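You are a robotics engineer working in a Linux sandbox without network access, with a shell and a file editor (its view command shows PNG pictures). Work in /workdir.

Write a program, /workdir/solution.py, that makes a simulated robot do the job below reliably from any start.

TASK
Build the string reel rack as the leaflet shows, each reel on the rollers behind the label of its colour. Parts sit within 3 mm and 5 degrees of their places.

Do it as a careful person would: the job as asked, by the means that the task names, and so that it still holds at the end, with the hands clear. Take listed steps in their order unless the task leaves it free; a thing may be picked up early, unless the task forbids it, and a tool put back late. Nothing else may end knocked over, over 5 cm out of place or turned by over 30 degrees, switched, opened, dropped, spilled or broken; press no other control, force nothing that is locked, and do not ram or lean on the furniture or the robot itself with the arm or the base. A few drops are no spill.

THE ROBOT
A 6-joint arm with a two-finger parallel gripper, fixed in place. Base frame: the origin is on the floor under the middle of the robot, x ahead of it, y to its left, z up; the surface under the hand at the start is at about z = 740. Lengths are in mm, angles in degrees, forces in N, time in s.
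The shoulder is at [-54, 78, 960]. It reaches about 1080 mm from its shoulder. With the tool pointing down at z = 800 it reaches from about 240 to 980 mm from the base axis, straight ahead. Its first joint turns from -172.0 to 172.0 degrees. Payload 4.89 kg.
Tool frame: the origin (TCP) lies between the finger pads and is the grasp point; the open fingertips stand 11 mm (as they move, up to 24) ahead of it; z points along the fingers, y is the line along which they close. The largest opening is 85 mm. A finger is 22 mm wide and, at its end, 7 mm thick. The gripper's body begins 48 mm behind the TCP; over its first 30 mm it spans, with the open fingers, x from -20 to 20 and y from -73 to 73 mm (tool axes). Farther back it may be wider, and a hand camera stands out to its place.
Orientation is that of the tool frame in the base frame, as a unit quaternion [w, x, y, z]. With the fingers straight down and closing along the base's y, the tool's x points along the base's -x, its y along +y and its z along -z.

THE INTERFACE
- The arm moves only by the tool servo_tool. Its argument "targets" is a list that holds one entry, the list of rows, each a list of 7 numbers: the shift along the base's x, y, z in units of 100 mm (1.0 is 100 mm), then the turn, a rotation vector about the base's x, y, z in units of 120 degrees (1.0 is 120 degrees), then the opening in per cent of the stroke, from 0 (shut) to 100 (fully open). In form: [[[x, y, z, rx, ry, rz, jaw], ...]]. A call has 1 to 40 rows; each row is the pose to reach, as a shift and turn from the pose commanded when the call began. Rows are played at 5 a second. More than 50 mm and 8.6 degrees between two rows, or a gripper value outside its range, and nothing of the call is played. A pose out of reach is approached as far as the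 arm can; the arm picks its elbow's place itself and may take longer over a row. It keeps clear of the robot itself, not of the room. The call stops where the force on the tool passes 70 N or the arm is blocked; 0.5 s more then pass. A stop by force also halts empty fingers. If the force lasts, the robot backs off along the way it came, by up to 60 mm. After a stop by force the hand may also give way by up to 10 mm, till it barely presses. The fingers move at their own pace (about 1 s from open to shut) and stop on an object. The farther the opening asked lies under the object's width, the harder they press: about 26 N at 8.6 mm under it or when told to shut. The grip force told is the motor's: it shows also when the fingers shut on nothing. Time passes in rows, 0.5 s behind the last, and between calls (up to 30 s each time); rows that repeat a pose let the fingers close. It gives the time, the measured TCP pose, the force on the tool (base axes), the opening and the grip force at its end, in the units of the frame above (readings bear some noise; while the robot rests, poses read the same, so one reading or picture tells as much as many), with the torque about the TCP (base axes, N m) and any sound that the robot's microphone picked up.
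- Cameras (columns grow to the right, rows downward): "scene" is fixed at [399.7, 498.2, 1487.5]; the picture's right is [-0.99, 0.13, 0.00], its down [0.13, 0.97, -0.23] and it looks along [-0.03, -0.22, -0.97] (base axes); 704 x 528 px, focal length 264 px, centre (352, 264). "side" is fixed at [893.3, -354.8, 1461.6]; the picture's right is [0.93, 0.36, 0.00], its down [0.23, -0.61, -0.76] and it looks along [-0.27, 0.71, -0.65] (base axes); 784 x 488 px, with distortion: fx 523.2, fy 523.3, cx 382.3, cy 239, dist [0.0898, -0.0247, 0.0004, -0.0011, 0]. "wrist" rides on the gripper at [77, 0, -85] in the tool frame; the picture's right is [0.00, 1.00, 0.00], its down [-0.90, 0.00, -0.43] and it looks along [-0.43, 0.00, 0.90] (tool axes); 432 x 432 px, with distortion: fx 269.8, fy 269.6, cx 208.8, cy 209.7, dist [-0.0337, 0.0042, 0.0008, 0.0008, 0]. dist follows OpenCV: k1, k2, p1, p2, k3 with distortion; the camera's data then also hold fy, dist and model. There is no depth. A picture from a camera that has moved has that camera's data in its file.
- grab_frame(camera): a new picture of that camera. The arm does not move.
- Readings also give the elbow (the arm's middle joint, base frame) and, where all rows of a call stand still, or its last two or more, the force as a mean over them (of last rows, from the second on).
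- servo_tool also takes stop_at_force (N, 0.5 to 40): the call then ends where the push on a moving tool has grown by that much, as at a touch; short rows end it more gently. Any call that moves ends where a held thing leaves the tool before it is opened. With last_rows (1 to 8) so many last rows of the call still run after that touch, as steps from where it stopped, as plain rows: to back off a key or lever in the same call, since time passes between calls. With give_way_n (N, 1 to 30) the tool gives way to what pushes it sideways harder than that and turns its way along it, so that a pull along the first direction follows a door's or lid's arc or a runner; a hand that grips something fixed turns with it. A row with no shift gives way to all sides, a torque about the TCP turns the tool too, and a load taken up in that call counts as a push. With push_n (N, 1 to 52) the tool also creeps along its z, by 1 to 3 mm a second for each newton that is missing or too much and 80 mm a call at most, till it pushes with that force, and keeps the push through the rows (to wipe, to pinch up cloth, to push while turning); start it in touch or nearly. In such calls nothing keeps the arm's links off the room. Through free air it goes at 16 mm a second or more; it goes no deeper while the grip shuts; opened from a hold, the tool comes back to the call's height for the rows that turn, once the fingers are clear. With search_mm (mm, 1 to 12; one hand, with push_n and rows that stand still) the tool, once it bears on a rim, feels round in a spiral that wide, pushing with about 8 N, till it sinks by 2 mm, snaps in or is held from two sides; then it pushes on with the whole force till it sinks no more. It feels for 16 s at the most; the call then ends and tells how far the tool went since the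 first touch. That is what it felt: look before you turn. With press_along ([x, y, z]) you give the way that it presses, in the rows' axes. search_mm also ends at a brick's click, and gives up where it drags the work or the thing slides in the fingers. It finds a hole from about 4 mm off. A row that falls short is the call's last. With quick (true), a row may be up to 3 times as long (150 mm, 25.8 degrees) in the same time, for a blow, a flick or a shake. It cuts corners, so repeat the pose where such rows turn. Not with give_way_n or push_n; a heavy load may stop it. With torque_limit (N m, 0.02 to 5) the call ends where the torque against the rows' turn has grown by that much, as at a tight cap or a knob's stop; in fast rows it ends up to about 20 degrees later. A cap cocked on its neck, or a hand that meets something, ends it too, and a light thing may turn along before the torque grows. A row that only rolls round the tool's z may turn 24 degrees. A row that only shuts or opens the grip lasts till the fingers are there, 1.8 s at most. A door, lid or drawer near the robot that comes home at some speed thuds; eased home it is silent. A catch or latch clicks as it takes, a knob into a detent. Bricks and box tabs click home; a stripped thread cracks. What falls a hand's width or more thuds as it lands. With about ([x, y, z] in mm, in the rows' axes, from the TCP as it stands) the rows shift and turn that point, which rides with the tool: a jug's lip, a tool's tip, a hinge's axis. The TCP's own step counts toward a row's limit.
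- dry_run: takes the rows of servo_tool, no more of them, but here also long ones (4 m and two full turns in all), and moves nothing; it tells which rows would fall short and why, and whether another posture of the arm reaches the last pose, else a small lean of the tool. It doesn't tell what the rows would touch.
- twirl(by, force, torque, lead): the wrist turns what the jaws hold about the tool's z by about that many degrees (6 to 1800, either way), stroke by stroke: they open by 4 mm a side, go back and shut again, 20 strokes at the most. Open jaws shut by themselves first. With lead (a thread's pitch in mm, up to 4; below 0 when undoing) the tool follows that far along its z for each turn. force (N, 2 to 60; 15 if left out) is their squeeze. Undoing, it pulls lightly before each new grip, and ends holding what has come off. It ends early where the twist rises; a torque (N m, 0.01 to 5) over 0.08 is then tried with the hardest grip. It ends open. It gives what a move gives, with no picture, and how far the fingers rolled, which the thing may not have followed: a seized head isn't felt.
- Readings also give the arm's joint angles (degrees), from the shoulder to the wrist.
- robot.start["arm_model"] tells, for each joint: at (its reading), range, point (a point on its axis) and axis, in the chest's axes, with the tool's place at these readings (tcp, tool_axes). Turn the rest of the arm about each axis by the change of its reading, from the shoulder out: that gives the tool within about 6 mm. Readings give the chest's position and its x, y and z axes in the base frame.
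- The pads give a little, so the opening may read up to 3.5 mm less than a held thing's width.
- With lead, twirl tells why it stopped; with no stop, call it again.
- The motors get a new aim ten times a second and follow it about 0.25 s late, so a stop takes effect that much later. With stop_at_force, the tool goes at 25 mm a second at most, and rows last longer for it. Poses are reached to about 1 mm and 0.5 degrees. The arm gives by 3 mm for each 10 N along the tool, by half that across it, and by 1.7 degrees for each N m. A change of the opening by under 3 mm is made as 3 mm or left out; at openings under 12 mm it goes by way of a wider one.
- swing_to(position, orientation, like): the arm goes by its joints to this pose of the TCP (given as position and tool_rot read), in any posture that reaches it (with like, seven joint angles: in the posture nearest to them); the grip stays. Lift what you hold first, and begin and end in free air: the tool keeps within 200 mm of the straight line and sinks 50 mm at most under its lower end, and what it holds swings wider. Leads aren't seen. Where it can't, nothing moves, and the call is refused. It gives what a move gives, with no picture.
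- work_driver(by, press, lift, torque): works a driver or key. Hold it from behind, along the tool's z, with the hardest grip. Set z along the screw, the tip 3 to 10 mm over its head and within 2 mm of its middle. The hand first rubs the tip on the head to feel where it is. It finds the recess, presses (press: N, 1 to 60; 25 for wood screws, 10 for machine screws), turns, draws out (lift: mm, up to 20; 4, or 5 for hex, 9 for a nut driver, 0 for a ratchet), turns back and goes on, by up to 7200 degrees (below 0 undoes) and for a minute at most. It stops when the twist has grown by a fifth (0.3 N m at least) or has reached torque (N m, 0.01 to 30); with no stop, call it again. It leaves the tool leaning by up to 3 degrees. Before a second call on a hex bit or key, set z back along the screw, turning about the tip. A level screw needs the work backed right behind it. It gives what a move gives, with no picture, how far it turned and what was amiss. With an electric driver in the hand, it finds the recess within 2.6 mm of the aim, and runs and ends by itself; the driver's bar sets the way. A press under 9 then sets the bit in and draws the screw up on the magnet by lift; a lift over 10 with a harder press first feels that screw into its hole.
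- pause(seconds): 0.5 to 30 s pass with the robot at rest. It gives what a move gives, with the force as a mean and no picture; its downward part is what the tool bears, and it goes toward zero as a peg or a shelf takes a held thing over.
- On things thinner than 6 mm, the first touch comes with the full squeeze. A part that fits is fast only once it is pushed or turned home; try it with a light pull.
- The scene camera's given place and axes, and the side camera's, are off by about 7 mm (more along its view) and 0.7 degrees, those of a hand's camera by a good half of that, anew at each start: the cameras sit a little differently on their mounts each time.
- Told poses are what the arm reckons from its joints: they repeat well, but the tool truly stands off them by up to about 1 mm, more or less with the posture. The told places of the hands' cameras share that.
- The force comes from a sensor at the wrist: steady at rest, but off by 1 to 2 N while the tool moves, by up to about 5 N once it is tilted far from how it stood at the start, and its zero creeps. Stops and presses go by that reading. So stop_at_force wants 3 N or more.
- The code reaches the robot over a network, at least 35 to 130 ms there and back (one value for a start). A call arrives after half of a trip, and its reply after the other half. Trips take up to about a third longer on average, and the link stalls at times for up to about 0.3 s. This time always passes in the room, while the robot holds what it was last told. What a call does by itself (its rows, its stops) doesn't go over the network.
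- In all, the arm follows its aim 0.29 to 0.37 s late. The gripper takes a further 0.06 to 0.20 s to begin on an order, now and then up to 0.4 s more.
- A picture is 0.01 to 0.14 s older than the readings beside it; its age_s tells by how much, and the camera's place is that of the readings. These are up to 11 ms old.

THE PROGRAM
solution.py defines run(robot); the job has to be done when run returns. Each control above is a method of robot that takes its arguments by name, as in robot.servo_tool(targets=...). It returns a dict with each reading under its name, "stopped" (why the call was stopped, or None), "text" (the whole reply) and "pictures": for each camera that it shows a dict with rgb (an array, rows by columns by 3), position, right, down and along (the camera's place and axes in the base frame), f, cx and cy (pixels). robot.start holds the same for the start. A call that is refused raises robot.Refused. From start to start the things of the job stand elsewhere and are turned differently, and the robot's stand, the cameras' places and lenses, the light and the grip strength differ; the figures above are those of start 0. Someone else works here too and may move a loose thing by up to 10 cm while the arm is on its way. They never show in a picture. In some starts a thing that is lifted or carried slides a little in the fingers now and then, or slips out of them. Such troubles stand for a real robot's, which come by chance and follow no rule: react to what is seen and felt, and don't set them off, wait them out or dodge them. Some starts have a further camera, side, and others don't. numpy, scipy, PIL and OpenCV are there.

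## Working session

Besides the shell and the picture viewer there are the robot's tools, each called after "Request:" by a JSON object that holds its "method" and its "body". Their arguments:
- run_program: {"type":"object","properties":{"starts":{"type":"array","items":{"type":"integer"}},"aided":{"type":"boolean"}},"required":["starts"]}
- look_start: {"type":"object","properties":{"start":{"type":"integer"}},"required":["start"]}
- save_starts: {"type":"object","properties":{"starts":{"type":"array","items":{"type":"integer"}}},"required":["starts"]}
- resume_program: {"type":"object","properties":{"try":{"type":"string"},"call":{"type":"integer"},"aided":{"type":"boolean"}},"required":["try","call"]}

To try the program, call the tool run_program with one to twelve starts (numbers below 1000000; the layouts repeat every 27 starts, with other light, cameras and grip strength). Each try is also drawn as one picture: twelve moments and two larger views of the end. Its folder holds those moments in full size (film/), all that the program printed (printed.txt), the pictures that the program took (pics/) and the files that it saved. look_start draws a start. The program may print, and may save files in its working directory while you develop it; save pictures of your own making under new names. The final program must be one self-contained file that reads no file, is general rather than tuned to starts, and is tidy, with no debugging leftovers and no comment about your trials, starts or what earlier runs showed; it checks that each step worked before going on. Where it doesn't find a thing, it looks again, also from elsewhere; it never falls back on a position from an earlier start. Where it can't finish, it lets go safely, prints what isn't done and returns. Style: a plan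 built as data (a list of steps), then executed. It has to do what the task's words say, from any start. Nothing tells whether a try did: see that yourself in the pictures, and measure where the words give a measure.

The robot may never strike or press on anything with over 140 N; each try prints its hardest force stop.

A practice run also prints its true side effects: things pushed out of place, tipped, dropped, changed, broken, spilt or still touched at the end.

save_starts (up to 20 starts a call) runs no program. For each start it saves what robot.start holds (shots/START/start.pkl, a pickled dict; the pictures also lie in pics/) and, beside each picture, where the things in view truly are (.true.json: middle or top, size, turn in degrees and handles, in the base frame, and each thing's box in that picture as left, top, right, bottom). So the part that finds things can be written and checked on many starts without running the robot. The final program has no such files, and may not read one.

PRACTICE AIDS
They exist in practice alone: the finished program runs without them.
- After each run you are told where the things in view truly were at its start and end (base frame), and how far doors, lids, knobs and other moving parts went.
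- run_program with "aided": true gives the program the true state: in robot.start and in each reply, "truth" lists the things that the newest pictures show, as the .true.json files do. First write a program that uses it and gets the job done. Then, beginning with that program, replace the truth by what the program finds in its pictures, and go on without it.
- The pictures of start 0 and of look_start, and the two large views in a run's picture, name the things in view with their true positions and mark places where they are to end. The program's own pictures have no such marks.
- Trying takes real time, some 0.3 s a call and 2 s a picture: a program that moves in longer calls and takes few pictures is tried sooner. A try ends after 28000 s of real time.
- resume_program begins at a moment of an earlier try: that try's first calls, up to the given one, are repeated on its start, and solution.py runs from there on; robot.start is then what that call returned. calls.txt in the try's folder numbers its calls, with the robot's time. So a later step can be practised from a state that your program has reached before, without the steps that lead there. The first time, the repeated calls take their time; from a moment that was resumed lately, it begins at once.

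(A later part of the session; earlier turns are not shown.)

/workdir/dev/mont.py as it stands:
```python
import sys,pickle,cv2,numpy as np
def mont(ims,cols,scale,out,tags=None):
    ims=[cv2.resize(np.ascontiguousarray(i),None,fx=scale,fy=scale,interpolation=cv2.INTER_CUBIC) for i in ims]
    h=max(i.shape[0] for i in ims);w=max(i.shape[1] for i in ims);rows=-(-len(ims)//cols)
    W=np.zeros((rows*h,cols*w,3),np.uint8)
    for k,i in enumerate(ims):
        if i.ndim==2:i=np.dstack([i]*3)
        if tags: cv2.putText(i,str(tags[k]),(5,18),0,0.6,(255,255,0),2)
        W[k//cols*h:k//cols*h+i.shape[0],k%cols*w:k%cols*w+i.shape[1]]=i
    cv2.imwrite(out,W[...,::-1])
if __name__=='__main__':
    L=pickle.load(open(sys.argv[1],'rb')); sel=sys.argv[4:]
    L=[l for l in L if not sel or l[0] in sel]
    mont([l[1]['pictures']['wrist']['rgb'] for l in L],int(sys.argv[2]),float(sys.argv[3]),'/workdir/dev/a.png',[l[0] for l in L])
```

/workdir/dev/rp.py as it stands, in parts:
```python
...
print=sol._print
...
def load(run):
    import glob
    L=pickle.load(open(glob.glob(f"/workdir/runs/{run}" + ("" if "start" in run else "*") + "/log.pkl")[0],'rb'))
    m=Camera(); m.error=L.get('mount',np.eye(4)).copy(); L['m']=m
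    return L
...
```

Request:
{"method": "run_program", "body": {"starts": [3,5,9,14,15,11,17,6], "aided": true}}

```text
start 3: the program ran to its end; ended at 1310 s after 826 calls; force stops 0; side effects: none; picture: runs/016_start3/film.png
truly, at the start (base frame, mm): reel rack base middle [617.0, 281.0, 763.0], turned -97.0 degrees; black divider middle [406.0, 775.0, 770.0], turned 171.0 degrees; black divider middle [387.0, 644.0, 778.0], turned -141.0 degrees; black divider middle [584.0, 613.0, 770.0], turned -140.0 degrees; black divider middle [470.0, 510.0, 778.0], turned -41.0 degrees; steel roller middle [281.0, 426.0, 758.0], turned -140.0 degrees; yellow upright middle [490.0, 453.0, 841.0], turned -50.0 degrees; steel roller middle [323.0, 462.0, 758.0], turned -140.0 degrees; yellow upright middle [544.0, 498.0, 841.0], turned -50.0 degrees; wooden top bar middle [317.0, 538.0, 763.0], turned -54.0 degrees; teal string reel middle [832.0, 96.0, 808.0], turned -135.0 degrees; orange string reel middle [881.0, 47.0, 808.0], turned -135.0 degrees; purple string reel middle [785.0, 149.0, 808.0], turned -135.0 degrees; reel board middle [833.0, 98.0, 771.0], turned -45.0 degrees
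truly, at the end (base frame, mm): reel rack base middle [617.0, 281.0, 763.0], turned -97.0 degrees; black divider middle [639.0, 360.0, 780.0], turned 82.0 degrees; black divider middle [632.0, 306.0, 780.0], turned 82.0 degrees; black divider middle [625.0, 252.0, 780.0], turned 83.0 degrees; black divider middle [618.0, 199.0, 780.0], turned -97.0 degrees; steel roller middle [594.0, 284.0, 800.0], turned 173.0 degrees; yellow upright middle [643.0, 395.0, 855.0], turned -167.0 degrees; steel roller middle [663.0, 276.0, 800.0], turned -7.0 degrees; yellow upright middle [613.0, 164.0, 855.0], turned -21.0 degrees; wooden top bar middle [628.0, 280.0, 937.0], turned -97.0 degrees; teal string reel middle [635.0, 333.0, 856.0], turned 173.0 degrees; orange string reel middle [628.0, 278.0, 856.0], turned 173.0 degrees; purple string reel middle [621.0, 226.0, 856.0], turned 173.0 degrees
cwd /workdir/runs/016_start3
The rack is built.
real 2257 cpu 181

start 5: the program ran to its end; ended at 500 s after 214 calls; force stops 0; side effects: none; picture: runs/016_start5/film.png
truly, at the start (base frame, mm): reel rack base middle [653.0, 374.0, 763.0], turned 122.0 degrees; black divider middle [322.0, 801.0, 770.0], turned 129.0 degrees; black divider middle [468.0, 754.0, 770.0], turned -132.0 degrees; black divider middle [454.0, 643.0, 778.0], turned -44.0 degrees; black divider middle [529.0, 632.0, 778.0], turned 145.0 degrees; steel roller middle [304.0, 485.0, 758.0], turned -134.0 degrees; yellow upright middle [509.0, 534.0, 841.0], turned -44.0 degrees; steel roller middle [342.0, 525.0, 758.0], turned -134.0 degrees; yellow upright middle [558.0, 584.0, 841.0], turned -44.0 degrees; wooden top bar middle [383.0, 566.0, 763.0], turned -44.0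 degrees; teal string reel middle [832.0, 167.0, 808.0], turned -135.0 degrees; orange string reel middle [881.0, 118.0, 808.0], turned -135.0 degrees; purple string reel middle [785.0, 219.0, 808.0], turned -135.0 degrees; rack parts board middle [393.0, 577.0, 754.0], turned -44.0 degrees
truly, at the end (base frame, mm): reel rack base middle [652.0, 372.0, 763.0], turned 121.0 degrees; black divider middle [610.0, 220.0, 759.0], turned 43.0 degrees; black divider middle [656.0, 343.0, 780.0], turned 122.0 degrees; black divider middle [685.0, 297.0, 780.0], turned -59.0 degrees; black divider middle [628.0, 389.0, 780.0], turned 121.0 degrees; steel roller middle [304.0, 485.0, 758.0], turned -134.0 degrees; yellow upright middle [509.0, 534.0, 841.0], turned -44.0 degrees; steel roller middle [342.0, 525.0, 758.0], turned -134.0 degrees; yellow upright middle [558.0, 584.0, 841.0], turned -44.0 degrees; wooden top bar middle [383.0, 566.0, 763.0], turned -44.0 degrees; teal string reel middle [832.0, 167.0, 808.0], turned -135.0 degrees; orange string reel middle [881.0, 118.0, 808.0], turned -135.0 degrees; purple string reel middle [785.0, 219.0, 808.0], turned -135.0 degrees
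cwd /workdir/runs/016_start5
divider into slot 2: stopped in row 8: the held thing left the tool
divider into slot 4: stopped in row 21: the held thing left the tool
divider into slot 4: there is no room to grip the divider
divider into slot 4: there is no room to grip the divider
divider into slot 4: there is no room to grip the divider
divider into slot 4: there is no room to grip the divider
divider into slot 4: there is no room to grip the divider
divider into slot 4: there is no room to grip the divider
divider into slot 4: there is no room to grip the divider
divider into slot 4: there is no room to grip the divider
divider into slot 4: there is no room to grip the divider
divider into slot 4: there is no room to grip the divider
Giving up, as 12 tries did not get the divider into slot 4. Not done: divider into slot 4, roller into the front notches, roller into the rear notches, teal reel behind its label, orange reel behind its label, purple reel behind its label, upright onto pin 1, upright onto pin 2, top bar onto the uprights.
real 880 cpu 156

start 9: the program ran to its end; ended at 1029 s after 557 calls; force stops 11, the hardest at 93 N; side effects: none; picture: runs/016_start9/film.png
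truly, at the start (base frame, mm): reel rack base middle [600.0, 341.0, 763.0], turned 112.0 degrees; black divider middle [373.0, 606.0, 778.0], turned 154.0 degrees; black divider middle [366.0, 817.0, 770.0], turned -52.0 degrees; black divider middle [473.0, 706.0, 770.0], turned -134.0 degrees; black divider middle [460.0, 581.0, 778.0], turned -46.0 degrees; steel roller middle [252.0, 454.0, 758.0], turned -136.0 degrees; yellow upright middle [459.0, 495.0, 841.0], turned -46.0 degrees; steel roller middle [292.0, 492.0, 758.0], turned -136.0 degrees; yellow upright middle [510.0, 543.0, 841.0], turned -46.0 degrees; wooden top bar middle [334.0, 532.0, 763.0], turned -46.0 degrees; teal string reel middle [796.0, 132.0, 808.0], turned -135.0 degrees; orange string reel middle [846.0, 82.0, 808.0], turned -135.0 degrees; purple string reel middle [750.0, 184.0, 808.0], turned -135.0 degrees; rack parts board middle [345.0, 542.0, 754.0], turned -46.0 degrees
truly, at the end (base frame, mm): reel rack base middle [601.0, 341.0, 763.0], turned 112.0 degrees; black divider middle [621.0, 262.0, 780.0], turned 112.0 degrees; black divider middle [601.0, 312.0, 780.0], turned -68.0 degrees; black divider middle [581.0, 362.0, 780.0], turned 112.0 degrees; black divider middle [561.0, 413.0, 780.0], turned -68.0 degrees; steel roller middle [624.0, 350.0, 800.0], turned 22.0 degrees; yellow upright middle [634.0, 230.0, 855.0], turned 16.0 degrees; steel roller middle [559.0, 323.0, 800.0], turned 22.0 degrees; yellow upright middle [543.0, 162.0, 750.0], turned -108.0 degrees; wooden top bar middle [334.0, 532.0, 763.0], turned -46.0 degrees; teal string reel middle [611.0, 288.0, 855.0], turned -158.0 degrees; orange string reel middle [591.0, 338.0, 855.0], turned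 -158.0 degrees; purple string reel middle [571.0, 388.0, 855.0], turned -158.0 degrees
cwd /workdir/runs/016_start9
STAGED late-divider
divider into slot 1: staged drop
STAGED mid-upright
upright onto pin 1: staged drop
recover: stopped in row 27: the force on the tool passed its limit at 77 N (the readings are from after the stop)
upright onto pin 2: stopped in row 2: the force on the tool passed its limit at 88 N (the readings are from after the stop)
upright onto pin 2: stopped in row 2: the force on the tool passed its limit at 88 N (the readings are from after the stop)
upright onto pin 2: stopped in row 2: the force on the tool passed its limit at 88 N (the readings are from after the stop)
upright onto pin 2: stopped in row 2: the force on the tool passed its limit at 86 N (the readings are from after the stop)
upright onto pin 2: stopped in row 3: the force on the tool passed its limit at 81 N (the readings are from after the stop)
upright onto pin 2: stopped in row 3: the force on the tool passed its limit at 76 N (the readings are from after the stop)
upright onto pin 2: stopped in row 2: the force on the tool passed its limit at 84 N (the readings are from after the stop)
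upright onto pin 2: stopped in row 4: the force on the tool passed its limit at 71 N (the readings are from after the stop)
upright onto pin 2: stopped in row 4: the force on the tool passed its limit at 70 N (the readings are from after the stop)
upright onto pin 2: stopped in row 2: the force on the tool passed its limit at 93 N (the readings are from after the stop)
Giving up, as 12 tries did not get the upright onto pin 2. Not done: upright onto pin 2, top bar onto the uprights.
real 1927 cpu 136

start 14: the program ran to its end; ended at 559 s after 282 calls; force stops 0; side effects: none; picture: runs/016_start14/film.png
truly, at the start (base frame, mm): reel rack base middle [679.0, 262.0, 763.0], turned -23.0 degrees; black divider middle [410.0, 761.0, 770.0], turned -101.0 degrees; black divider middle [520.0, 667.0, 778.0], turned 146.0 degrees; black divider middle [527.0, 574.0, 778.0], turned -45.0 degrees; black divider middle [546.0, 518.0, 778.0], turned -66.0 degrees; steel roller middle [375.0, 417.0, 758.0], turned -135.0 degrees; yellow upright middle [580.0, 463.0, 841.0], turned -45.0 degrees; steel roller middle [414.0, 456.0, 758.0], turned -135.0 degrees; yellow upright middle [630.0, 513.0, 841.0], turned -45.0 degrees; wooden top bar middle [455.0, 497.0, 763.0], turned -45.0 degrees; teal string reel middle [902.0, 96.0, 808.0], turned -135.0 degrees; orange string reel middle [952.0, 47.0, 808.0], turned -135.0 degrees; purple string reel middle [856.0, 149.0, 808.0], turned -135.0 degrees; rack parts board middle [465.0, 508.0, 754.0], turned -45.0 degrees
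truly, at the end (base frame, mm): reel rack base middle [679.0, 262.0, 763.0], turned -23.0 degrees; black divider middle [659.0, 282.0, 780.0], turned 157.0 degrees; black divider middle [609.0, 303.0, 780.0], turned 157.0 degrees; black divider middle [709.0, 261.0, 780.0], turned -23.0 degrees; black divider middle [758.0, 240.0, 780.0], turned -23.0 degrees; steel roller middle [670.0, 239.0, 800.0], turned -113.0 degrees; yellow upright middle [577.0, 317.0, 855.0], turned -87.0 degrees; steel roller middle [698.0, 304.0, 800.0], turned -113.0 degrees; yellow upright middle [791.0, 226.0, 855.0], turned 60.0 degrees; wooden top bar middle [684.0, 271.0, 937.0], turned -23.0 degrees; teal string reel middle [635.0, 292.0, 855.0], turned -113.0 degrees; orange string reel middle [685.0, 271.0, 855.0], turned 67.0 degrees; purple string reel middle [735.0, 250.0, 855.0], turned 67.0 degrees
cwd /workdir/runs/016_start14
STAGED mid-reel
teal reel behind its label: staged drop
The rack is built.
real 933 cpu 109

start 15: the program ran to its end; ended at 500 s after 256 calls; force stops 0; side effects: none; picture: runs/016_start15/film.png
truly, at the start (base frame, mm): reel rack base middle [730.0, 339.0, 763.0], turned 122.0 degrees; black divider middle [482.0, 764.0, 770.0], turned 142.0 degrees; black divider middle [654.0, 681.0, 770.0], turned -160.0 degrees; black divider middle [554.0, 663.0, 778.0], turned 39.0 degrees; black divider middle [486.0, 624.0, 778.0], turned 59.0 degrees; steel roller middle [410.0, 453.0, 758.0], turned -135.0 degrees; yellow upright middle [616.0, 499.0, 841.0], turned -45.0 degrees; steel roller middle [449.0, 492.0, 758.0], turned -135.0 degrees; yellow upright middle [665.0, 548.0, 841.0], turned -45.0 degrees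; wooden top bar middle [490.0, 533.0, 763.0], turned -45.0 degrees; teal string reel middle [938.0, 132.0, 808.0], turned -135.0 degrees; orange string reel middle [987.0, 82.0, 808.0], turned -135.0 degrees; purple string reel middle [891.0, 184.0, 808.0], turned -135.0 degrees; rack parts board middle [501.0, 543.0, 754.0], turned -45.0 degrees
truly, at the end (base frame, mm): reel rack base middle [730.0, 339.0, 763.0], turned 122.0 degrees; black divider middle [764.0, 265.0, 780.0], turned 122.0 degrees; black divider middle [735.0, 310.0, 780.0], turned 122.0 degrees; black divider middle [677.0, 402.0, 780.0], turned -58.0 degrees; black divider middle [706.0, 356.0, 780.0], turned 122.0 degrees; steel roller middle [751.0, 352.0, 800.0], turned -148.0 degrees; yellow upright middle [659.0, 432.0, 855.0], turned -126.0 degrees; steel roller middle [691.0, 314.0, 800.0], turned -148.0 degrees; yellow upright middle [782.0, 235.0, 855.0], turned 24.0 degrees; wooden top bar middle [721.0, 333.0, 937.0], turned -58.0 degrees; teal string reel middle [749.0, 288.0, 855.0], turned -148.0 degrees; orange string reel middle [721.0, 333.0, 855.0], turned -148.0 degrees; purple string reel middle [692.0, 379.0, 855.0], turned -148.0 degrees
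cwd /workdir/runs/016_start15
STAGED late-divider
divider into slot 1: staged drop
STAGED late-reel
teal reel behind its label: staged drop
The rack is built.
real 949 cpu 199

start 11: the program ran to its end; ended at 607 s after 312 calls; force stops 0; side effects: none; picture: runs/016_start11/film.png
truly, at the start (base frame, mm): reel rack base middle [515.0, 350.0, 763.0], turned 35.0 degrees; black divider middle [259.0, 790.0, 770.0], turned -26.0 degrees; black divider middle [346.0, 684.0, 778.0], turned -45.0 degrees; black divider middle [468.0, 731.0, 770.0], turned -32.0 degrees; black divider middle [381.0, 639.0, 778.0], turned -53.0 degrees; steel roller middle [233.0, 488.0, 758.0], turned -135.0 degrees; yellow upright middle [439.0, 534.0, 841.0], turned -45.0 degrees; steel roller middle [272.0, 527.0, 758.0], turned -135.0 degrees; yellow upright middle [488.0, 583.0, 841.0], turned -45.0 degrees; wooden top bar middle [293.0, 550.0, 759.0], turned -45.0 degrees; teal string reel middle [736.0, 192.0, 808.0], turned -149.0 degrees; orange string reel middle [772.0, 131.0, 808.0], turned -149.0 degrees; purple string reel middle [704.0, 254.0, 808.0], turned -149.0 degrees; reel board middle [738.0, 193.0, 771.0], turned -59.0 degrees
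truly, at the end (base frame, mm): reel rack base middle [515.0, 350.0, 763.0], turned 35.0 degrees; black divider middle [486.0, 343.0, 780.0], turned 36.0 degrees; black divider middle [530.0, 375.0, 780.0], turned -145.0 degrees; black divider middle [443.0, 312.0, 780.0], turned 36.0 degrees; black divider middle [574.0, 406.0, 780.0], turned -145.0 degrees; steel roller middle [528.0, 330.0, 800.0], turned 126.0 degrees; yellow upright middle [414.0, 292.0, 855.0], turned -57.0 degrees; steel roller middle [488.0, 388.0, 800.0], turned 125.0 degrees; yellow upright middle [603.0, 426.0, 855.0], turned 147.0 degrees; wooden top bar middle [509.0, 359.0, 937.0], turned -144.0 degrees; teal string reel middle [465.0, 328.0, 856.0], turned 126.0 degrees; orange string reel middle [508.0, 359.0, 856.0], turned -54.0 degrees; purple string reel middle [553.0, 390.0, 856.0], turned -55.0 degrees
cwd /workdir/runs/016_start11
The rack is built.
real 1003 cpu 159

start 17: the program ran to its end; ended at 766 s after 317 calls; force stops 0; side effects: none; picture: runs/016_start17/film.png
truly, at the start (base frame, mm): reel rack base middle [570.0, 157.0, 763.0], turned 138.0 degrees; black divider middle [520.0, 532.0, 770.0], turned -176.0 degrees; black divider middle [315.0, 615.0, 752.0], turned -45.0 degrees; black divider middle [425.0, 450.0, 778.0], turned 145.0 degrees; black divider middle [460.0, 428.0, 778.0], turned -45.0 degrees; steel roller middle [269.0, 311.0, 758.0], turned -135.0 degrees; yellow upright middle [474.0, 357.0, 841.0], turned -45.0 degrees; steel roller middle [308.0, 350.0, 758.0], turned -135.0 degrees; yellow upright middle [524.0, 407.0, 841.0], turned -45.0 degrees; wooden top bar middle [349.0, 391.0, 763.0], turned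 -45.0 degrees; teal string reel middle [796.0, -10.0, 808.0], turned -135.0 degrees; orange string reel middle [846.0, -59.0, 808.0], turned -135.0 degrees; purple string reel middle [750.0, 42.0, 808.0], turned -135.0 degrees; rack parts board middle [359.0, 402.0, 754.0], turned -45.0 degrees
truly, at the end (base frame, mm): reel rack base middle [570.0, 157.0, 763.0], turned 138.0 degrees; black divider middle [622.0, 94.0, 780.0], turned 138.0 degrees; black divider middle [540.0, 720.0, 795.0], turned -50.0 degrees; black divider middle [542.0, 167.0, 780.0], turned 138.0 degrees; black divider middle [583.0, 131.0, 780.0], turned -42.0 degrees; steel roller middle [269.0, 311.0, 758.0], turned -135.0 degrees; yellow upright middle [474.0, 357.0, 841.0], turned -45.0 degrees; steel roller middle [308.0, 350.0, 758.0], turned -135.0 degrees; yellow upright middle [524.0, 407.0, 841.0], turned -45.0 degrees; wooden top bar middle [349.0, 391.0, 763.0], turned -45.0 degrees; teal string reel middle [796.0, -10.0, 808.0], turned -135.0 degrees; orange string reel middle [846.0, -59.0, 808.0], turned -135.0 degrees; purple string reel middle [750.0, 42.0, 808.0], turned -135.0 degrees; rack parts board middle [359.0, 402.0, 754.0], turned -45.0 degrees
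cwd /workdir/runs/016_start17
Giving up, as 12 tries did not get the divider into slot 4. Not done: divider into slot 4, roller into the front notches, roller into the rear notches, teal reel behind its label, orange reel behind its label, purple reel behind its label, upright onto pin 1, upright onto pin 2, top bar onto the uprights.
real 1161 cpu 247

start 6: the program ran to its end; ended at 447 s after 207 calls; force stops 0; side effects: none; picture: runs/016_start6/film.png
truly, at the start (base frame, mm): reel rack base middle [678.0, 235.0, 763.0], turned 31.0 degrees; black divider middle [467.0, 564.0, 778.0], turned 28.0 degrees; black divider middle [425.0, 768.0, 770.0], turned -21.0 degrees; black divider middle [564.0, 616.0, 770.0], turned 37.0 degrees; black divider middle [517.0, 594.0, 778.0], turned -136.0 degrees; steel roller middle [355.0, 373.0, 758.0], turned -136.0 degrees; yellow upright middle [561.0, 417.0, 841.0], turned -46.0 degrees; steel roller middle [394.0, 411.0, 758.0], turned -136.0 degrees; yellow upright middle [611.0, 466.0, 841.0], turned -46.0 degrees; wooden top bar middle [435.0, 452.0, 763.0], turned -46.0 degrees; teal string reel middle [859.0, 69.0, 808.0], turned -139.0 degrees; orange string reel middle [905.0, 16.0, 808.0], turned -139.0 degrees; purple string reel middle [816.0, 125.0, 808.0], turned -139.0 degrees; rack parts board middle [446.0, 462.0, 754.0], turned -46.0 degrees
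truly, at the end (base frame, mm): reel rack base middle [678.0, 236.0, 763.0], turned 31.0 degrees; black divider middle [299.0, 629.0, 795.0], turned 170.0 degrees; black divider middle [603.0, 204.0, 780.0], turned -149.0 degrees; black divider middle [696.0, 259.0, 780.0], turned -149.0 degrees; black divider middle [649.0, 232.0, 780.0], turned -149.0 degrees; steel roller middle [355.0, 373.0, 758.0], turned -136.0 degrees; yellow upright middle [561.0, 417.0, 841.0], turned -46.0 degrees; steel roller middle [394.0, 411.0, 758.0], turned -136.0 degrees; yellow upright middle [611.0, 466.0, 841.0], turned -46.0 degrees; wooden top bar middle [435.0, 452.0, 763.0], turned -46.0 degrees; teal string reel middle [859.0, 69.0, 808.0], turned -139.0 degrees; orange string reel middle [905.0, 16.0, 808.0], turned -139.0 degrees; purple string reel middle [816.0, 125.0, 808.0], turned -139.0 degrees; rack parts board middle [446.0, 462.0, 754.0], turned -46.0 degrees
cwd /workdir/runs/016_start6
divider into slot 3: stopped in row 5: the held thing left the tool
divider into slot 4: stopped in row 10: the arm was blocked
divider into slot 4: stopped in row 9: the arm was blocked
divider into slot 4: stopped in row 10: the arm was blocked
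recover: stopped in row 3: the arm was blocked
divider into slot 4: stopped in row 9: the arm was blocked
recover: stopped in row 3: the arm was blocked
recover: stopped in row 3: the arm was blocked
divider into slot 4: stopped in row 9: the arm was blocked
recover: stopped in row 3: the arm was blocked
divider into slot 4: stopped in row 9: the arm was blocked
recover: stopped in row 3: the arm was blocked
recover: stopped in row 3: the arm was blocked
divider into slot 4: stopped in row 10: the arm was blocked (hand on something outside)
divider into slot 4: stopped in row 11: the arm was blocked
recover: stopped in row 3: the arm was blocked
recover: stopped in row 4: the arm was blocked
recover: stopped in row 3: the arm was blocked
Giving up, as the setbacks do not end. Not done: divider into slot 4, roller into the front notches, roller into the rear notches, teal reel behind its label, orange reel behind its label, purple reel behind its label, upright onto pin 1, upright onto pin 2, top bar onto the uprights.
real 807 cpu 129
```

```bash
cd /workdir/runs; grep -v -E 'TEXT|view|settle|choice|reviewed' 016_start17/trace.txt | awk -F'[][]' '$2>=70 && $2<=165' | cut -c1-170
```

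```text
[70]    true black divider [542.0, 167.0, 860.0] 138.0 0 in tool [-0.1  0.3 14.4] w 16.1
[71]    true black divider [542.0, 167.0, 812.0] 138.0 0 in tool [-0.  -0.1 14.1] w 16.1
[72]    true black divider [542.0, 167.0, 797.0] 138.0 0 in tool [ 0.   0.2 14.1] w 16.1
[73]    true black divider [542.0, 167.0, 780.0] 138.0 0 in tool [ 0.1 -0.1 14.2] w 16.1
[73] inserted divider 0 True before [ -0.     0.21 -16.83] after [-0.01  0.41  0.07] [0.5 0.3 1.1]
[76] seated? divider into slot 3 0.83 140 0.5
[76] == step divider into slot 4 1
[76] grip divider [314.85 614.61 752.39] [-5.51 15.5  -0.52] lean 41.94 74 [-1.  0.  0.]
[78] fit part 0.63 131 [-1.4  -0.09 -0.2 ] [ 0.   -0.02  0.  ]
[81] gripped 60.8 [2.3 0.6 0.8] [ 0.11  0.09 -0.66]
[82]    true black divider [315.0, 615.0, 823.0] -43.0 94 in tool [-5.9  0.3 14.7] w 60.8
[83] fit held 0.86 86 [-0.38 -0.12  0.71] [ 0.11  0.4  -0.08] centre [-7.28 -0.12 14.99]
[84] fit held 0.85 86 [-0.15 -0.05  0.07] [ 0.06  0.21 -0.04] centre [-7.41 -0.17 15.08]
[84] set aside [540. 720. 740.] 0
[85]    true black divider [539.0, 720.0, 839.0] -4.0 90 in tool [-5.9  0.1 14.7] w 60.8
[86] fit held 0.9 86 [0.75 0.13 0.3 ] [ 0.01  0.12 -0.03] centre [-6.65 -0.03 15.4 ]
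[87]    true black divider [539.0, 720.0, 830.0] -4.0 90 in tool [-6.   0.1 14.5] w 60.8
[88]    true black divider [540.0, 720.0, 795.0] -3.0 90 in tool [-6.9  0.4 15.1] w 60.8
[96] == step divider into slot 4 2
[96] grip divider [540.13 719.72 795.12] [-49.45   0.03  -0.  ] lean 0.01 30 [-1.  0.  0.]
[98] fit part 1.0 104 [ 0.    0.06 -0.2 ] [-0.34  0.   -0.  ]
[101] gripped 16.1 [0.4 0.2 0.8] [-0.03 -0.31  0.43]
[102]    true black divider [540.0, 720.0, 865.0] -3.0 90 in tool [-0.4 -0.1 49.5] w 16.1
[103] fit held 1.0 68 [-0.7   0.05  0.12] [0.1  0.32 0.03] centre [-0.47 -0.01 50.  ]
[104] fit held 1.0 67 [-0.1   0.    0.17] [0.06 0.03 0.01] centre [-0.56 -0.04 50.17]
[104] set aside [540. 720. 740.] 40
[105]    true black divider [540.0, 720.0, 841.0] -50.0 90 in tool [-0.4  0.3 49.5] w 16.1
[106] fit held 0.99 68 [ 0.04 -0.21 -0.07] [-0.03 -0.2  -0.08] centre [-0.63 -0.23 50.1 ]
[107]    true black divider [539.0, 720.0, 830.0] -50.0 90 in tool [ 0.4  0.  50.1] w 16.1
[108]    true black divider [540.0, 720.0, 795.0] -50.0 90 in tool [-0.5 -0.  50.2] w 16.1
[116] == step divider into slot 4 3
[116] grip divider [540.34 719.95 795.  ] [-49.45  -0.01  -0.  ] lean 0.04 30 [-1.  0.  0.]
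[118] fit part 0.98 104 [ 0.   -0.03 -0.16] [ 0.16 -0.    0.  ]
[121] gripped 16.1 [0.2 0.8 0.3] [-0.22  0.1  -0.65]
[122]    true black divider [540.0, 720.0, 865.0] -50.0 90 in tool [-0.4  0.5 49. ] w 16.1
[123] fit held 0.9 68 [ 0.06  0.04 -0.12] [-0.23 -0.03  0.03] centre [-0.18  0.17 48.69]
[124] fit held 0.99 68 [-0.25 -0.06  0.07] [-0.13  0.18 -0.04] centre [-0.33  0.18 48.75]
[124] set aside [540. 720. 740.] 40
[125]    true black divider [540.0, 720.0, 840.0] -50.0 90 in tool [-0.5  0.3 48.6] w 16.1
[126] fit held 1.0 68 [-0.26 -0.21  0.25] [ 0.07  0.24 -0.11] centre [-0.45 -0.07 49.  ]
[127]    true black divider [540.0, 720.0, 830.0] -50.0 89 in tool [-0.5  0.8 49.2] w 16.1
[128]    true black divider [540.0, 720.0, 795.0] -50.0 89 in tool [-0.1  0.  49.1] w 16.1
[136] == step divider into slot 4 4
[136] grip divider [540.52 719.97 795.3 ] [-49.45  -0.01  -0.  ] lean 0.01 30 [-1.  0.  0.]
[138] fit part 0.98 104 [ 0.01  0.08 -0.38] [ 0.07 -0.    0.  ]
[141] gripped 16.1 [0.4 0.1 0.1] [0.18 0.14 0.15]
[142]    true black divider [540.0, 720.0, 865.0] -50.0 90 in tool [-0.1  0.4 50. ] w 16.1
[143] fit held 0.91 67 [-0.68 -0.01  0.62] [-0.19  0.07 -0.01] centre [-0.44  0.09 50.22]
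[144] fit held 1.0 68 [-0.4  -0.1   0.15] [-0.16  0.32 -0.03] centre [-0.64  0.09 50.37]
[144] set aside [540. 720. 740.] 40
[145]    true black divider [539.0, 720.0, 841.0] -50.0 90 in tool [-0.1  0.3 49.5] w 16.1
[146] fit held 1.0 69 [-0.22 -0.3  -0.08] [ 0.14  0.12 -0.13] centre [-0.79 -0.3  50.29]
[147]    true black divider [539.0, 720.0, 830.0] -50.0 90 in tool [-0.4  0.4 50.2] w 16.1
[148]    true black divider [539.0, 719.0, 795.0] -50.0 90 in tool [-0.   0.  50.1] w 16.1
[156] == step divider into slot 4 5
[156] grip divider [539.47 719.26 795.01] [-49.45   0.02  -0.  ] lean 0.04 30 [-1.  0.  0.]
[158] fit part 0.98 104 [0.   0.05 0.06] [ 0.1 -0.  -0. ]
[161] gripped 16.1 [0.6 0.4 0.2] [-0.35 -0.17 -0.26]
[162]    true black divider [539.0, 719.0, 865.0] -50.0 90 in tool [-0.4 -0.1 49.2] w 16.1
[163] fit held 1.0 68 [-0.18 -0.12  0.41] [ 0.08  0.13 -0.05] centre [-0.52 -0.17 49.61]
[164] fit held 1.0 68 [-0.51  0.    0.28] [0.02 0.23 0.01] centre [-0.89 -0.17 49.89]
[164] set aside [540. 720. 740.] 40
[165]    true black divider [539.0, 719.0, 841.0] -50.0 90 in tool [ 0.1 -0.3 49.2] w 16.1
```

```bash
cd /workdir/runs; grep -v -E 'view|settle|reviewed|fit held|gripped' 016_start6/trace.txt | awk -F'[][]' '$2>=56 && $2<=135' | cut -c1-200; echo; grep -v -E 'view|settle|reviewed|fit held|gripped' 016_start5/trace.txt | awk -F'[][]' '$2>=38 && $2<=150' | grep -E 'step|grip |PRINT|found|aside|w [0-9]\.|missing' | cut -c1-170
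```

```text
[56]    true reel rack base [677.0, 235.0, 763.0] 31.0 0 in tool [-15.6  26.6  44.5] w 16.0
[56]    true black divider [602.0, 203.0, 780.0] -149.0 0 in tool [ -2.3 -54.4  30.2] w 16.0
[56]    true black divider [649.0, 231.0, 789.0] -150.0 1 in tool [-0.1  0.2 21.2] w 16.0
[57]    true reel rack base [679.0, 236.0, 763.0] 31.0 0 in tool [-17.5  27.6  45.1] w 16.0
[60]    true black divider [649.0, 232.0, 788.0] -149.0 1 in tool [ 0.2  0.  21.3] w 16.0
[61] TEXT ["stopped in row 7: the force on the tool changed by as much as was asked; the commanded pose now lies on the row's line, as far along as the tool got"]
[61]    true black divider [649.0, 232.0, 780.0] -149.0 0 in tool [-0.1 -0.  21.3] w 16.0
[61] inserted divider 0 True before [  2.62   0.12 -15.32] after [ 1.58  0.18 -7.48] [0.  0.1 0.8]
[62] height [ 0.57 -0.44]
[65] seated? divider into slot 2 0.77 122 0.71
[65] == step divider into slot 3 1
[65] choice 1.08
[65] choice 2.3
[65] grip divider [467.16 563.5  778.  ] [ 0.   -0.   14.45] lean 0.0 30 None
[67] fit part 0.95 156 [ 0.14  0.05 -0.01] [-0.   -0.    0.09]
[71]    true black divider [467.0, 564.0, 848.0] 28.0 0 in tool [-0.7 -0.  14.1] w 16.0
[72] choice 1.36
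[73] TEXT ['heard: thud', 'stopped in row 5: the held thing left the tool; the commanded pose is now the measured one']
[73]    true black divider [444.0, 548.0, 756.0] 26.0 90 in tool [  4.3  27.6 257.7] w 0.0
[73] PRINT divider into slot 3: stopped in row 5: the held thing left the tool
[82] found divider 0.7 [444.09 547.34 755.29] [ 80.44 -47.14 -47.09]
[82] found roller 0.57 [394.05 410.31 758.  ] [  0.    -0.   134.59]
[82] found roller 0.53 [354.99 371.38 758.  ] [ -0.     0.   134.75]
[82] == step divider into slot 3 2
[82] choice 1.21
[82] choice 2.3
[82] grip divider [564.43 615.69 770.  ] [-0.    0.   14.45] lean 0.0 30 None
[84] fit part 0.96 156 [0.25 0.28 0.  ] [ 0.   -0.   -0.05]
[88]    true black divider [564.0, 616.0, 836.0] 37.0 0 in tool [-0.4 -0.2 18.3] w 16.0
[89] choice 0.79
[90]    true black divider [696.0, 258.0, 860.0] -149.0 0 in tool [-0.4  0.4 18. ] w 16.0
[91] fit base 0.93 230 [0.4  0.79 0.  ] [ 0.   -0.    0.04]
[93]    true black divider [696.0, 259.0, 812.0] -149.0 0 in tool [-0.3  0.1 18.5] w 16.0
[94]    true black divider [695.0, 259.0, 796.0] -149.0 0 in tool [ 0.2 -0.5 18.9] w 16.0
[97] TEXT ["stopped in row 10: the force on the tool changed by as much as was asked; the commanded pose now lies on the row's line, as far along as the tool got"]
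[97]    true black divider [696.0, 259.0, 780.0] -149.0 0 in tool [-0.2  0.1 18.5] w 16.0
[97] inserted divider 0 True before [ -0.07  -0.21 -17.36] after [-0.34  0.19 -0.56] [ 0.5 -0.1  1. ]
[100] seated? divider into slot 3 0.69 142 0.49
[100] == step divider into slot 4 1
[100] choice 21.42
[100] grip divider [444.09 547.34 755.29] [-5.51 15.51  0.04] lean 45.18 74 [-1.  0.  0.]
[102] fit part 0.75 133 [-0.68  0.01 -0.31] [-0.   -0.13 -0.  ]
[106]    true black divider [444.0, 547.0, 826.0] 23.0 90 in tool [-5.7  0.3 14.8] w 60.0
[108] choice 7.09
[108] choice 48.53
[108] set aside [300. 630. 740.] 60
[109]    true black divider [300.0, 631.0, 839.0] -120.0 90 in tool [-6.   0.1 14.9] w 60.0
[111]    true black divider [300.0, 631.0, 829.0] -120.0 90 in tool [-5.9  0.  15. ] w 60.0
[112] TEXT ["stopped in row 16: the force on the tool changed by as much as was asked; the commanded pose now lies on the row's line, as far along as the tool got"]
[112]    true black divider [300.0, 631.0, 795.0] -120.0 90 in tool [-5.9  0.  14.4] w 60.0
[120] == step divider into slot 4 2
[120] choice 48.52
[120] grip divider [300.28 630.94 794.68] [-49.45   0.03  -0.  ] lean 0.32 30 [-1.  0.  0.]
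[122] fit part 1.0 104 [-0.   -0.02 -0.06] [-0.35  0.    0.  ]
[126]    true black divider [300.0, 630.0, 865.0] -120.0 90 in tool [ 0.   0.6 49.2] w 16.0
[128] choice 6.65
[128] choice 30.65
[128] set aside [300. 630. 740.] 80
[129]    true black divider [300.0, 630.0, 840.0] 170.0 90 in tool [ 0.3 -0.2 49.4] w 16.0
[131]    true black divider [299.0, 628.0, 838.0] 170.0 90 in tool [ 0.9  0.3 49.9] w 16.0
[132] TEXT ["stopped in row 19: the force on the tool changed by as much as was asked; the commanded pose now lies on the row's line, as far along as the tool got"]
[132]    true black divider [299.0, 629.0, 795.0] 170.0 90 in tool [ 0.2  0.5 49.5] w 16.0

[40] == step divider into slot 2 1
[40] grip divider [322.41 801.05 770.  ] [ 0.    0.   14.45] lean 0.0 30 None
[48]    true black divider [508.0, 938.0, 771.0] 130.0 178 in tool [-233.1   73.6  254.5] w 0.0
[48] PRINT divider into slot 2: stopped in row 8: the held thing left the tool
[49]    true black divider [506.0, 936.0, 770.0] 130.0 180 in tool [-230.1   74.3  255.4] w 0.0
[57] found divider 0.66 [506.49 935.87 770.9 ] [-169.02  -61.07   -0.92]
[57] found roller 0.6 [342.33 524.33 758.  ] [ -0.     0.   135.64]
[57] found roller 0.59 [303.85 485.3  758.  ] [  0.    -0.   135.71]
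[57] == step divider into slot 2 2
[57] grip divider [468.67 753.95 770.  ] [ 0.    0.   14.45] lean 0.0 30 None
[75] == step divider into slot 3 1
[75] grip divider [529.8  631.87 778.  ] [-2.34  0.   14.25] lean 10.0 30 None
[105] found base 0.93 [651.61 371.57 762.99] [  0.    -0.   121.28]
[105] == step divider into slot 4 1
[105] grip divider [506.49 935.87 770.9 ] [-23.29  -0.02 -19.29] lean 45.65 30 [-1.  0.  0.]
[113] set aside [210. 690. 740.] 40
[125] found roller 0.55 [303.76 484.79 758.  ] [ -0.    0.  135.5]
[125] == step divider into slot 4 2
[125] grip divider [207.32 688.01 794.81] [-27.39  -0.04  13.86] lean 28.96 30 [0. 0. 1.]
[133] set aside [600. 180. 740.] 300
[134]    true black divider [610.0, 220.0, 759.0] 43.0 67 in tool [-96.5  29.4 117.1] w 0.0
[134] PRINT divider into slot 4: stopped in row 21: the held thing left the tool
[143] found divider 0.63 [609.8  220.45 758.95] [ 33.14  76.67 113.99]
[143] == step divider into slot 4 3
[143] PRINT divider into slot 4: there is no room to grip the divider
[150] == step divider into slot 4 4
[150] PRINT divider into slot 4: there is no room to grip the divider
```

View /workdir/runs/016_start6/film.png

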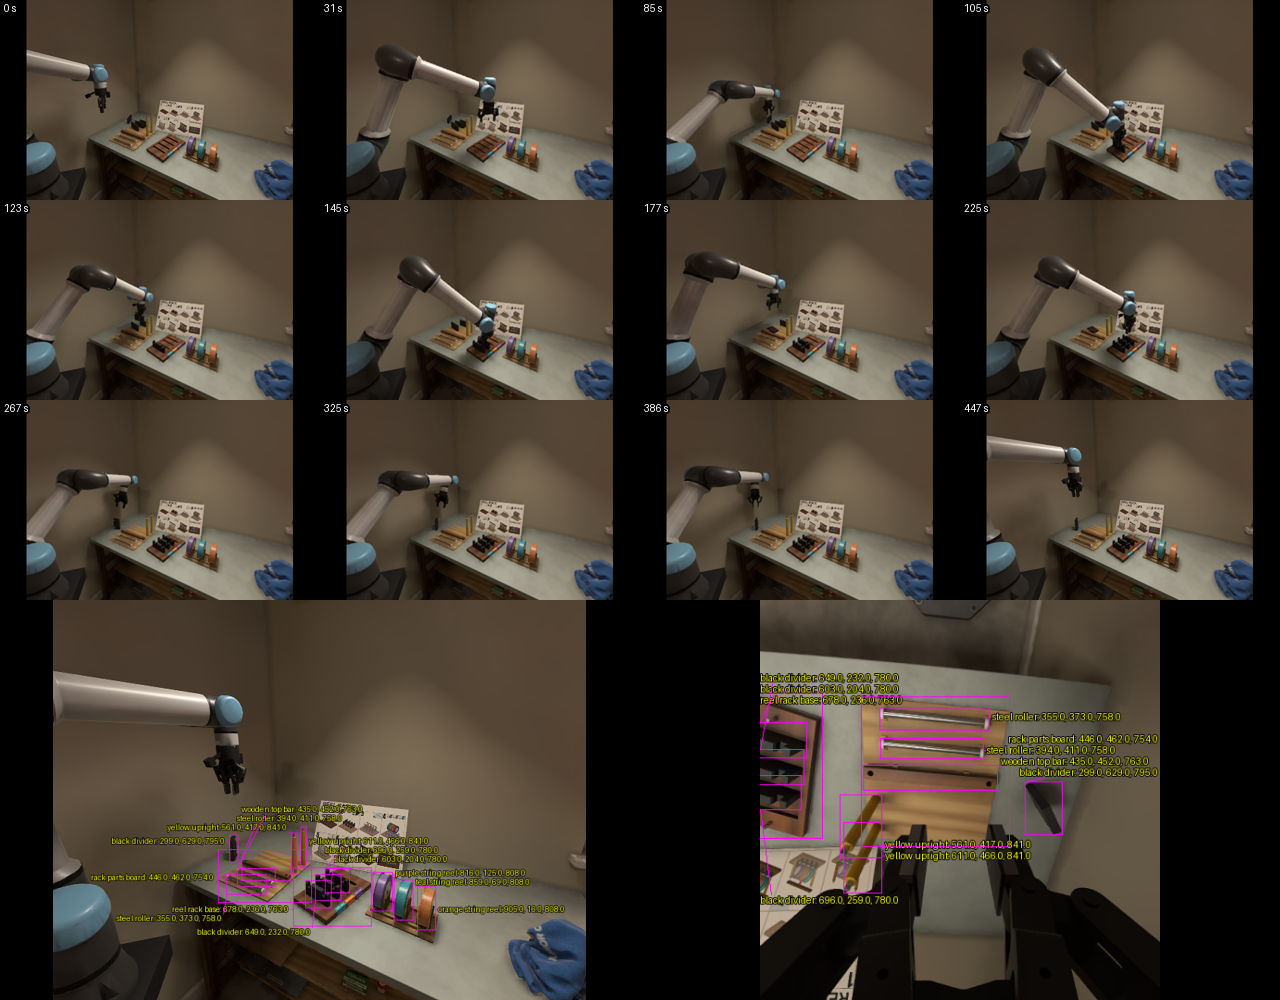

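```bash
cd /workdir/dev; grep -v -E 'view|settle|reviewed|fit held|gripped' ../runs/016_start6/trace.txt | awk -F'[][]' '$2>=136 && $2<=153' | cut -c1-200; cat > t.py <<'E'
from rp import *
L=load('016_start6')
for i,(n,kw,r) in enumerate(L['calls']):
    if r.get('stopped') and 'blocked' in r['stopped']:
        w,x,y,z=r['tool_rot']; R=Rotation.from_quat([x,y,z,w]).as_matrix()
        print(i+1,r['position'],'z',R[:,2].round(2),'x',R[:,0].round(2),r['wrist_force'],r['joint angles'],r['stopped'][:70])
L=load('016_start9')
for i,(n,kw,r) in enumerate(L['calls']):
    if r.get('stopped') and 'limit' in r['stopped']:
        w,x,y,z=r['tool_rot']; R=Rotation.from_quat([x,y,z,w]).as_matrix()
        print(i+1,r['position'],'z',R[:,2].round(2),'x',R[:,0].round(2),r['wrist_force'],r['stopped'][:70])
E
python3 t.py | cut -c1-210 | sed -n '1,7p;17,22p'; grep -v -E 'view|settle|reviewed|fit held|gripped|TEXT|seated' ../runs/016_start9/trace.txt | grep -A32 'STAGED mid-upright' | cut -c1-150; grep -E ' grip upright' ../runs/016_start9/trace.txt | tail -3
```

```text
[140] == step divider into slot 4 3
[140] choice 30.78
[140] grip divider [299.61 628.23 795.25] [-27.39   0.    13.86] lean 29.14 30 [0. 0. 1.]
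[141] TEXT ['the wrist leant on something, up to 48 N', 'stops so far: 1', 'stopped in row 10: the arm was blocked; the commanded pose is now the measured one']
[141] PRINT divider into slot 4: stopped in row 10: the arm was blocked
[142] TEXT ['stops so far: 1']
[143] TEXT ['stops so far: 1']
[145] TEXT ['stops so far: 1']
[147] TEXT ['stops so far: 1']
[148] == step divider into slot 4 4
[148] choice 30.76
[148] grip divider [299.55 628.29 795.12] [-27.39   0.    13.86] lean 29.08 30 [0. 0. 1.]
[149] TEXT ['the wrist leant on something, up to 60 N', 'stops so far: 2', 'stopped in row 9: the arm was blocked; the commanded pose is now the measured one']
[149] PRINT divider into slot 4: stopped in row 9: the arm was blocked
[150] TEXT ['stops so far: 2']
[151] TEXT ['stops so far: 2']
[153] TEXT ['stops so far: 2']
cwd /workdir/dev
141 [304.5, 637.1, 964.6] z [-0.01 -0.41 -0.91] x [-0.03 -0.91  0.41] [1.1, -0.4, -0.1] [61.5, 41.9, 0.0, 56.0, 76.1, 100.7, -24.4] stopped in row 10: the arm was blocked; the commanded pose is now the 
149 [304.9, 638.5, 964.9] z [-0.02 -0.41 -0.91] x [-0.04 -0.91  0.41] [1.3, 0.0, 0.2] [61.5, 42.1, 0.0, 55.5, 75.8, 100.5, -23.7] stopped in row 9: the arm was blocked; the commanded pose is now the m
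157 [307.1, 639.3, 965.4] z [-0.05 -0.45 -0.89] x [-0.12 -0.88  0.46] [1.3, -0.1, 0.2] [61.2, 45.1, 0.0, 50.3, 70.0, 99.9, -19.3] stopped in row 10: the arm was blocked; the commanded pose is now the 
158 [307.6, 639.5, 972.4] z [-0.05 -0.45 -0.89] x [-0.11 -0.88  0.46] [1.4, 0.0, 0.2] [61.1, 45.1, 0.0, 49.2, 68.8, 100.0, -19.3] stopped in row 3: the arm was blocked; the commanded pose is now the m
166 [305.8, 638.7, 965.0] z [-0.04 -0.44 -0.9 ] x [-0.09 -0.89  0.44] [0.7, -0.1, 0.6] [61.3, 43.7, 0.0, 52.6, 72.4, 100.1, -20.6] stopped in row 9: the arm was blocked; the commanded pose is now the m
167 [305.3, 638.5, 980.9] z [-0.04 -0.43 -0.9 ] x [-0.09 -0.9   0.43] [1.2, 0.7, 0.2] [61.3, 43.4, 0.0, 51.0, 70.6, 100.1, -20.8] stopped in row 3: the arm was blocked; the commanded pose is now the m
205 [306.3, 640.8, 985.7] z [-0.07 -0.47 -0.88] x [-0.15 -0.87  0.47] [1.2, 0.4, 0.2] [61.0, 46.2, 0.0, 45.2, 64.6, 99.3, -16.9] stopped in row 4: the arm was blocked; the commanded pose is now the m
206 [306.2, 640.9, 1002.9] z [-0.07 -0.47 -0.88] x [-0.15 -0.87  0.47] [1.3, -0.3, 0.0] [61.0, 46.2, 0.0, 42.7, 62.1, 99.3, -16.9] stopped in row 3: the arm was blocked; the commanded pose is now the m
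241 [599.3, 331.6, 1051.7] z [ 0.03  0.11 -0.99] x [-0.16  0.98  0.1 ] [-0.3, -1.0, 6.3] stopped in row 27: the force on the tool passed its limit at 77 N (the
403 [549.9, 446.1, 923.7] z [-0.01  0.02 -1.  ] x [-0.6   0.8   0.02] [-0.8, -1.3, 4.1] stopped in row 2: the force on the tool passed its limit at 88 N (the 
418 [550.7, 445.8, 923.7] z [-0.01 -0.   -1.  ] x [-0.61  0.79  0.  ] [-0.9, -1.2, 5.9] stopped in row 2: the force on the tool passed its limit at 88 N (the 
433 [550.2, 446.4, 923.7] z [ 0.   -0.01 -1.  ] x [-0.61  0.8  -0.01] [-1.0, -0.9, 5.1] stopped in row 2: the force on the tool passed its limit at 88 N (the 
[233] PRINT STAGED mid-upright
[234]    true yellow upright [593.0, 333.0, 1053.0] -7.0 0 in tool [ 0.5  0.1 57.8] w 20.0
[235]    true yellow upright [598.0, 336.0, 1008.0] 9.0 3 in tool [ -3.5  -4.6 102.7] w 28.8
[236] PRINT upright onto pin 1: staged drop
[237]    true yellow upright [594.0, 336.0, 1009.0] 10.0 2 in tool [ -2.6  -0.7 101.7] w 10.0
[239]    true yellow upright [596.0, 335.0, 1008.0] 10.0 2 in tool [ -1.9  -2.8 102.7] w 27.5
[240]    true yellow upright [598.0, 336.0, 1008.0] 10.0 3 in tool [ -3.4  -5.1 172.2] w 27.5
[241] PRINT recover: stopped in row 27: the force on the tool passed its limit at 77 N (the readings are from after the stop)
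[242]    true yellow upright [597.0, 335.0, 1008.0] 10.0 3 in tool [ -7.2  -6.1 113.2] w 85.2
[243]    true yellow upright [634.0, 516.0, 750.0] -108.0 90 in tool [163.2  64.7 230.6] w 85.2
[248] found base 0.85 [601.26 341.16 763.09] [  0.    -0.   112.03]
[248] missing upright 0.38
[254] found upright 0.63 [650.63 510.65 750.41] [77.12 55.64 55.52]
[254] == step upright onto pin 1 2
[254] choice 0.05
[254] choice 1.07
[254] grip upright [460.3  494.84 839.5 ] [  0.     0.   150.34] lean 0.0 34 None
[256] fit part 0.93 140 [-0.01  0.2  -0.  ] [ 0. -0. -0.]
[260]    true yellow upright [460.0, 494.0, 911.0] -46.0 0 in tool [ 0.7 -0.1 57.4] w 19.5
[261] choice 1.17
[262]    true yellow upright [635.0, 228.0, 1028.0] 16.0 0 in tool [ 0.8  0.2 57.8] w 19.5
[263] fit base 0.99 116 [ 0.21 -0.51  0.  ] [-0.   -0.    0.04]
[265]    true yellow upright [635.0, 229.0, 899.0] 16.0 0 in tool [ 0.2 -0.  57.8] w 19.5
[266] fit base 0.98 90 [0.23 0.32 0.01] [-0.  -0.  -0.1]
[267]    true yellow upright [633.0, 229.0, 884.0] 16.0 1 in tool [ 0.3  0.8 57.8] w 19.5
[275]    true yellow upright [634.0, 229.0, 855.0] 16.0 1 in tool [ 0.4  0.  57.3] w 19.5
[275] inserted upright 0 True before [ -0.32  -0.11 -29.45] after [0.53 0.09 0.64] [-0.7 -0.2  1.1]
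[278] == step upright onto pin 2 1
[278] choice 57.24
[278] grip upright [650.63 510.65 750.41] [ 0.   17.1  93.39] lean 8.14 27 [0. 1. 0.]
[280] fit part 0.97 103 [ 0.04 -0.01  0.02] [ 0.   -0.05  0.  ]
[284]    true yellow upright [633.0, 516.0, 820.0] -108.0 90 in tool [17.4  0.3 19.4] w 19.5
[286] choice 6.68
[278] grip upright [650.63 510.65 750.41] [ 0.   17.1  93.39] lean 8.14 27 [0. 1. 0.]
[298] grip upright [659.86  60.04 749.58] [ -0.07  17.21 122.21] lean 44.9 34 [0. 0. 1.]
[348] grip upright [660.53  58.46 839.52] [  0.     0.   150.34] lean 0.0 34 None
```

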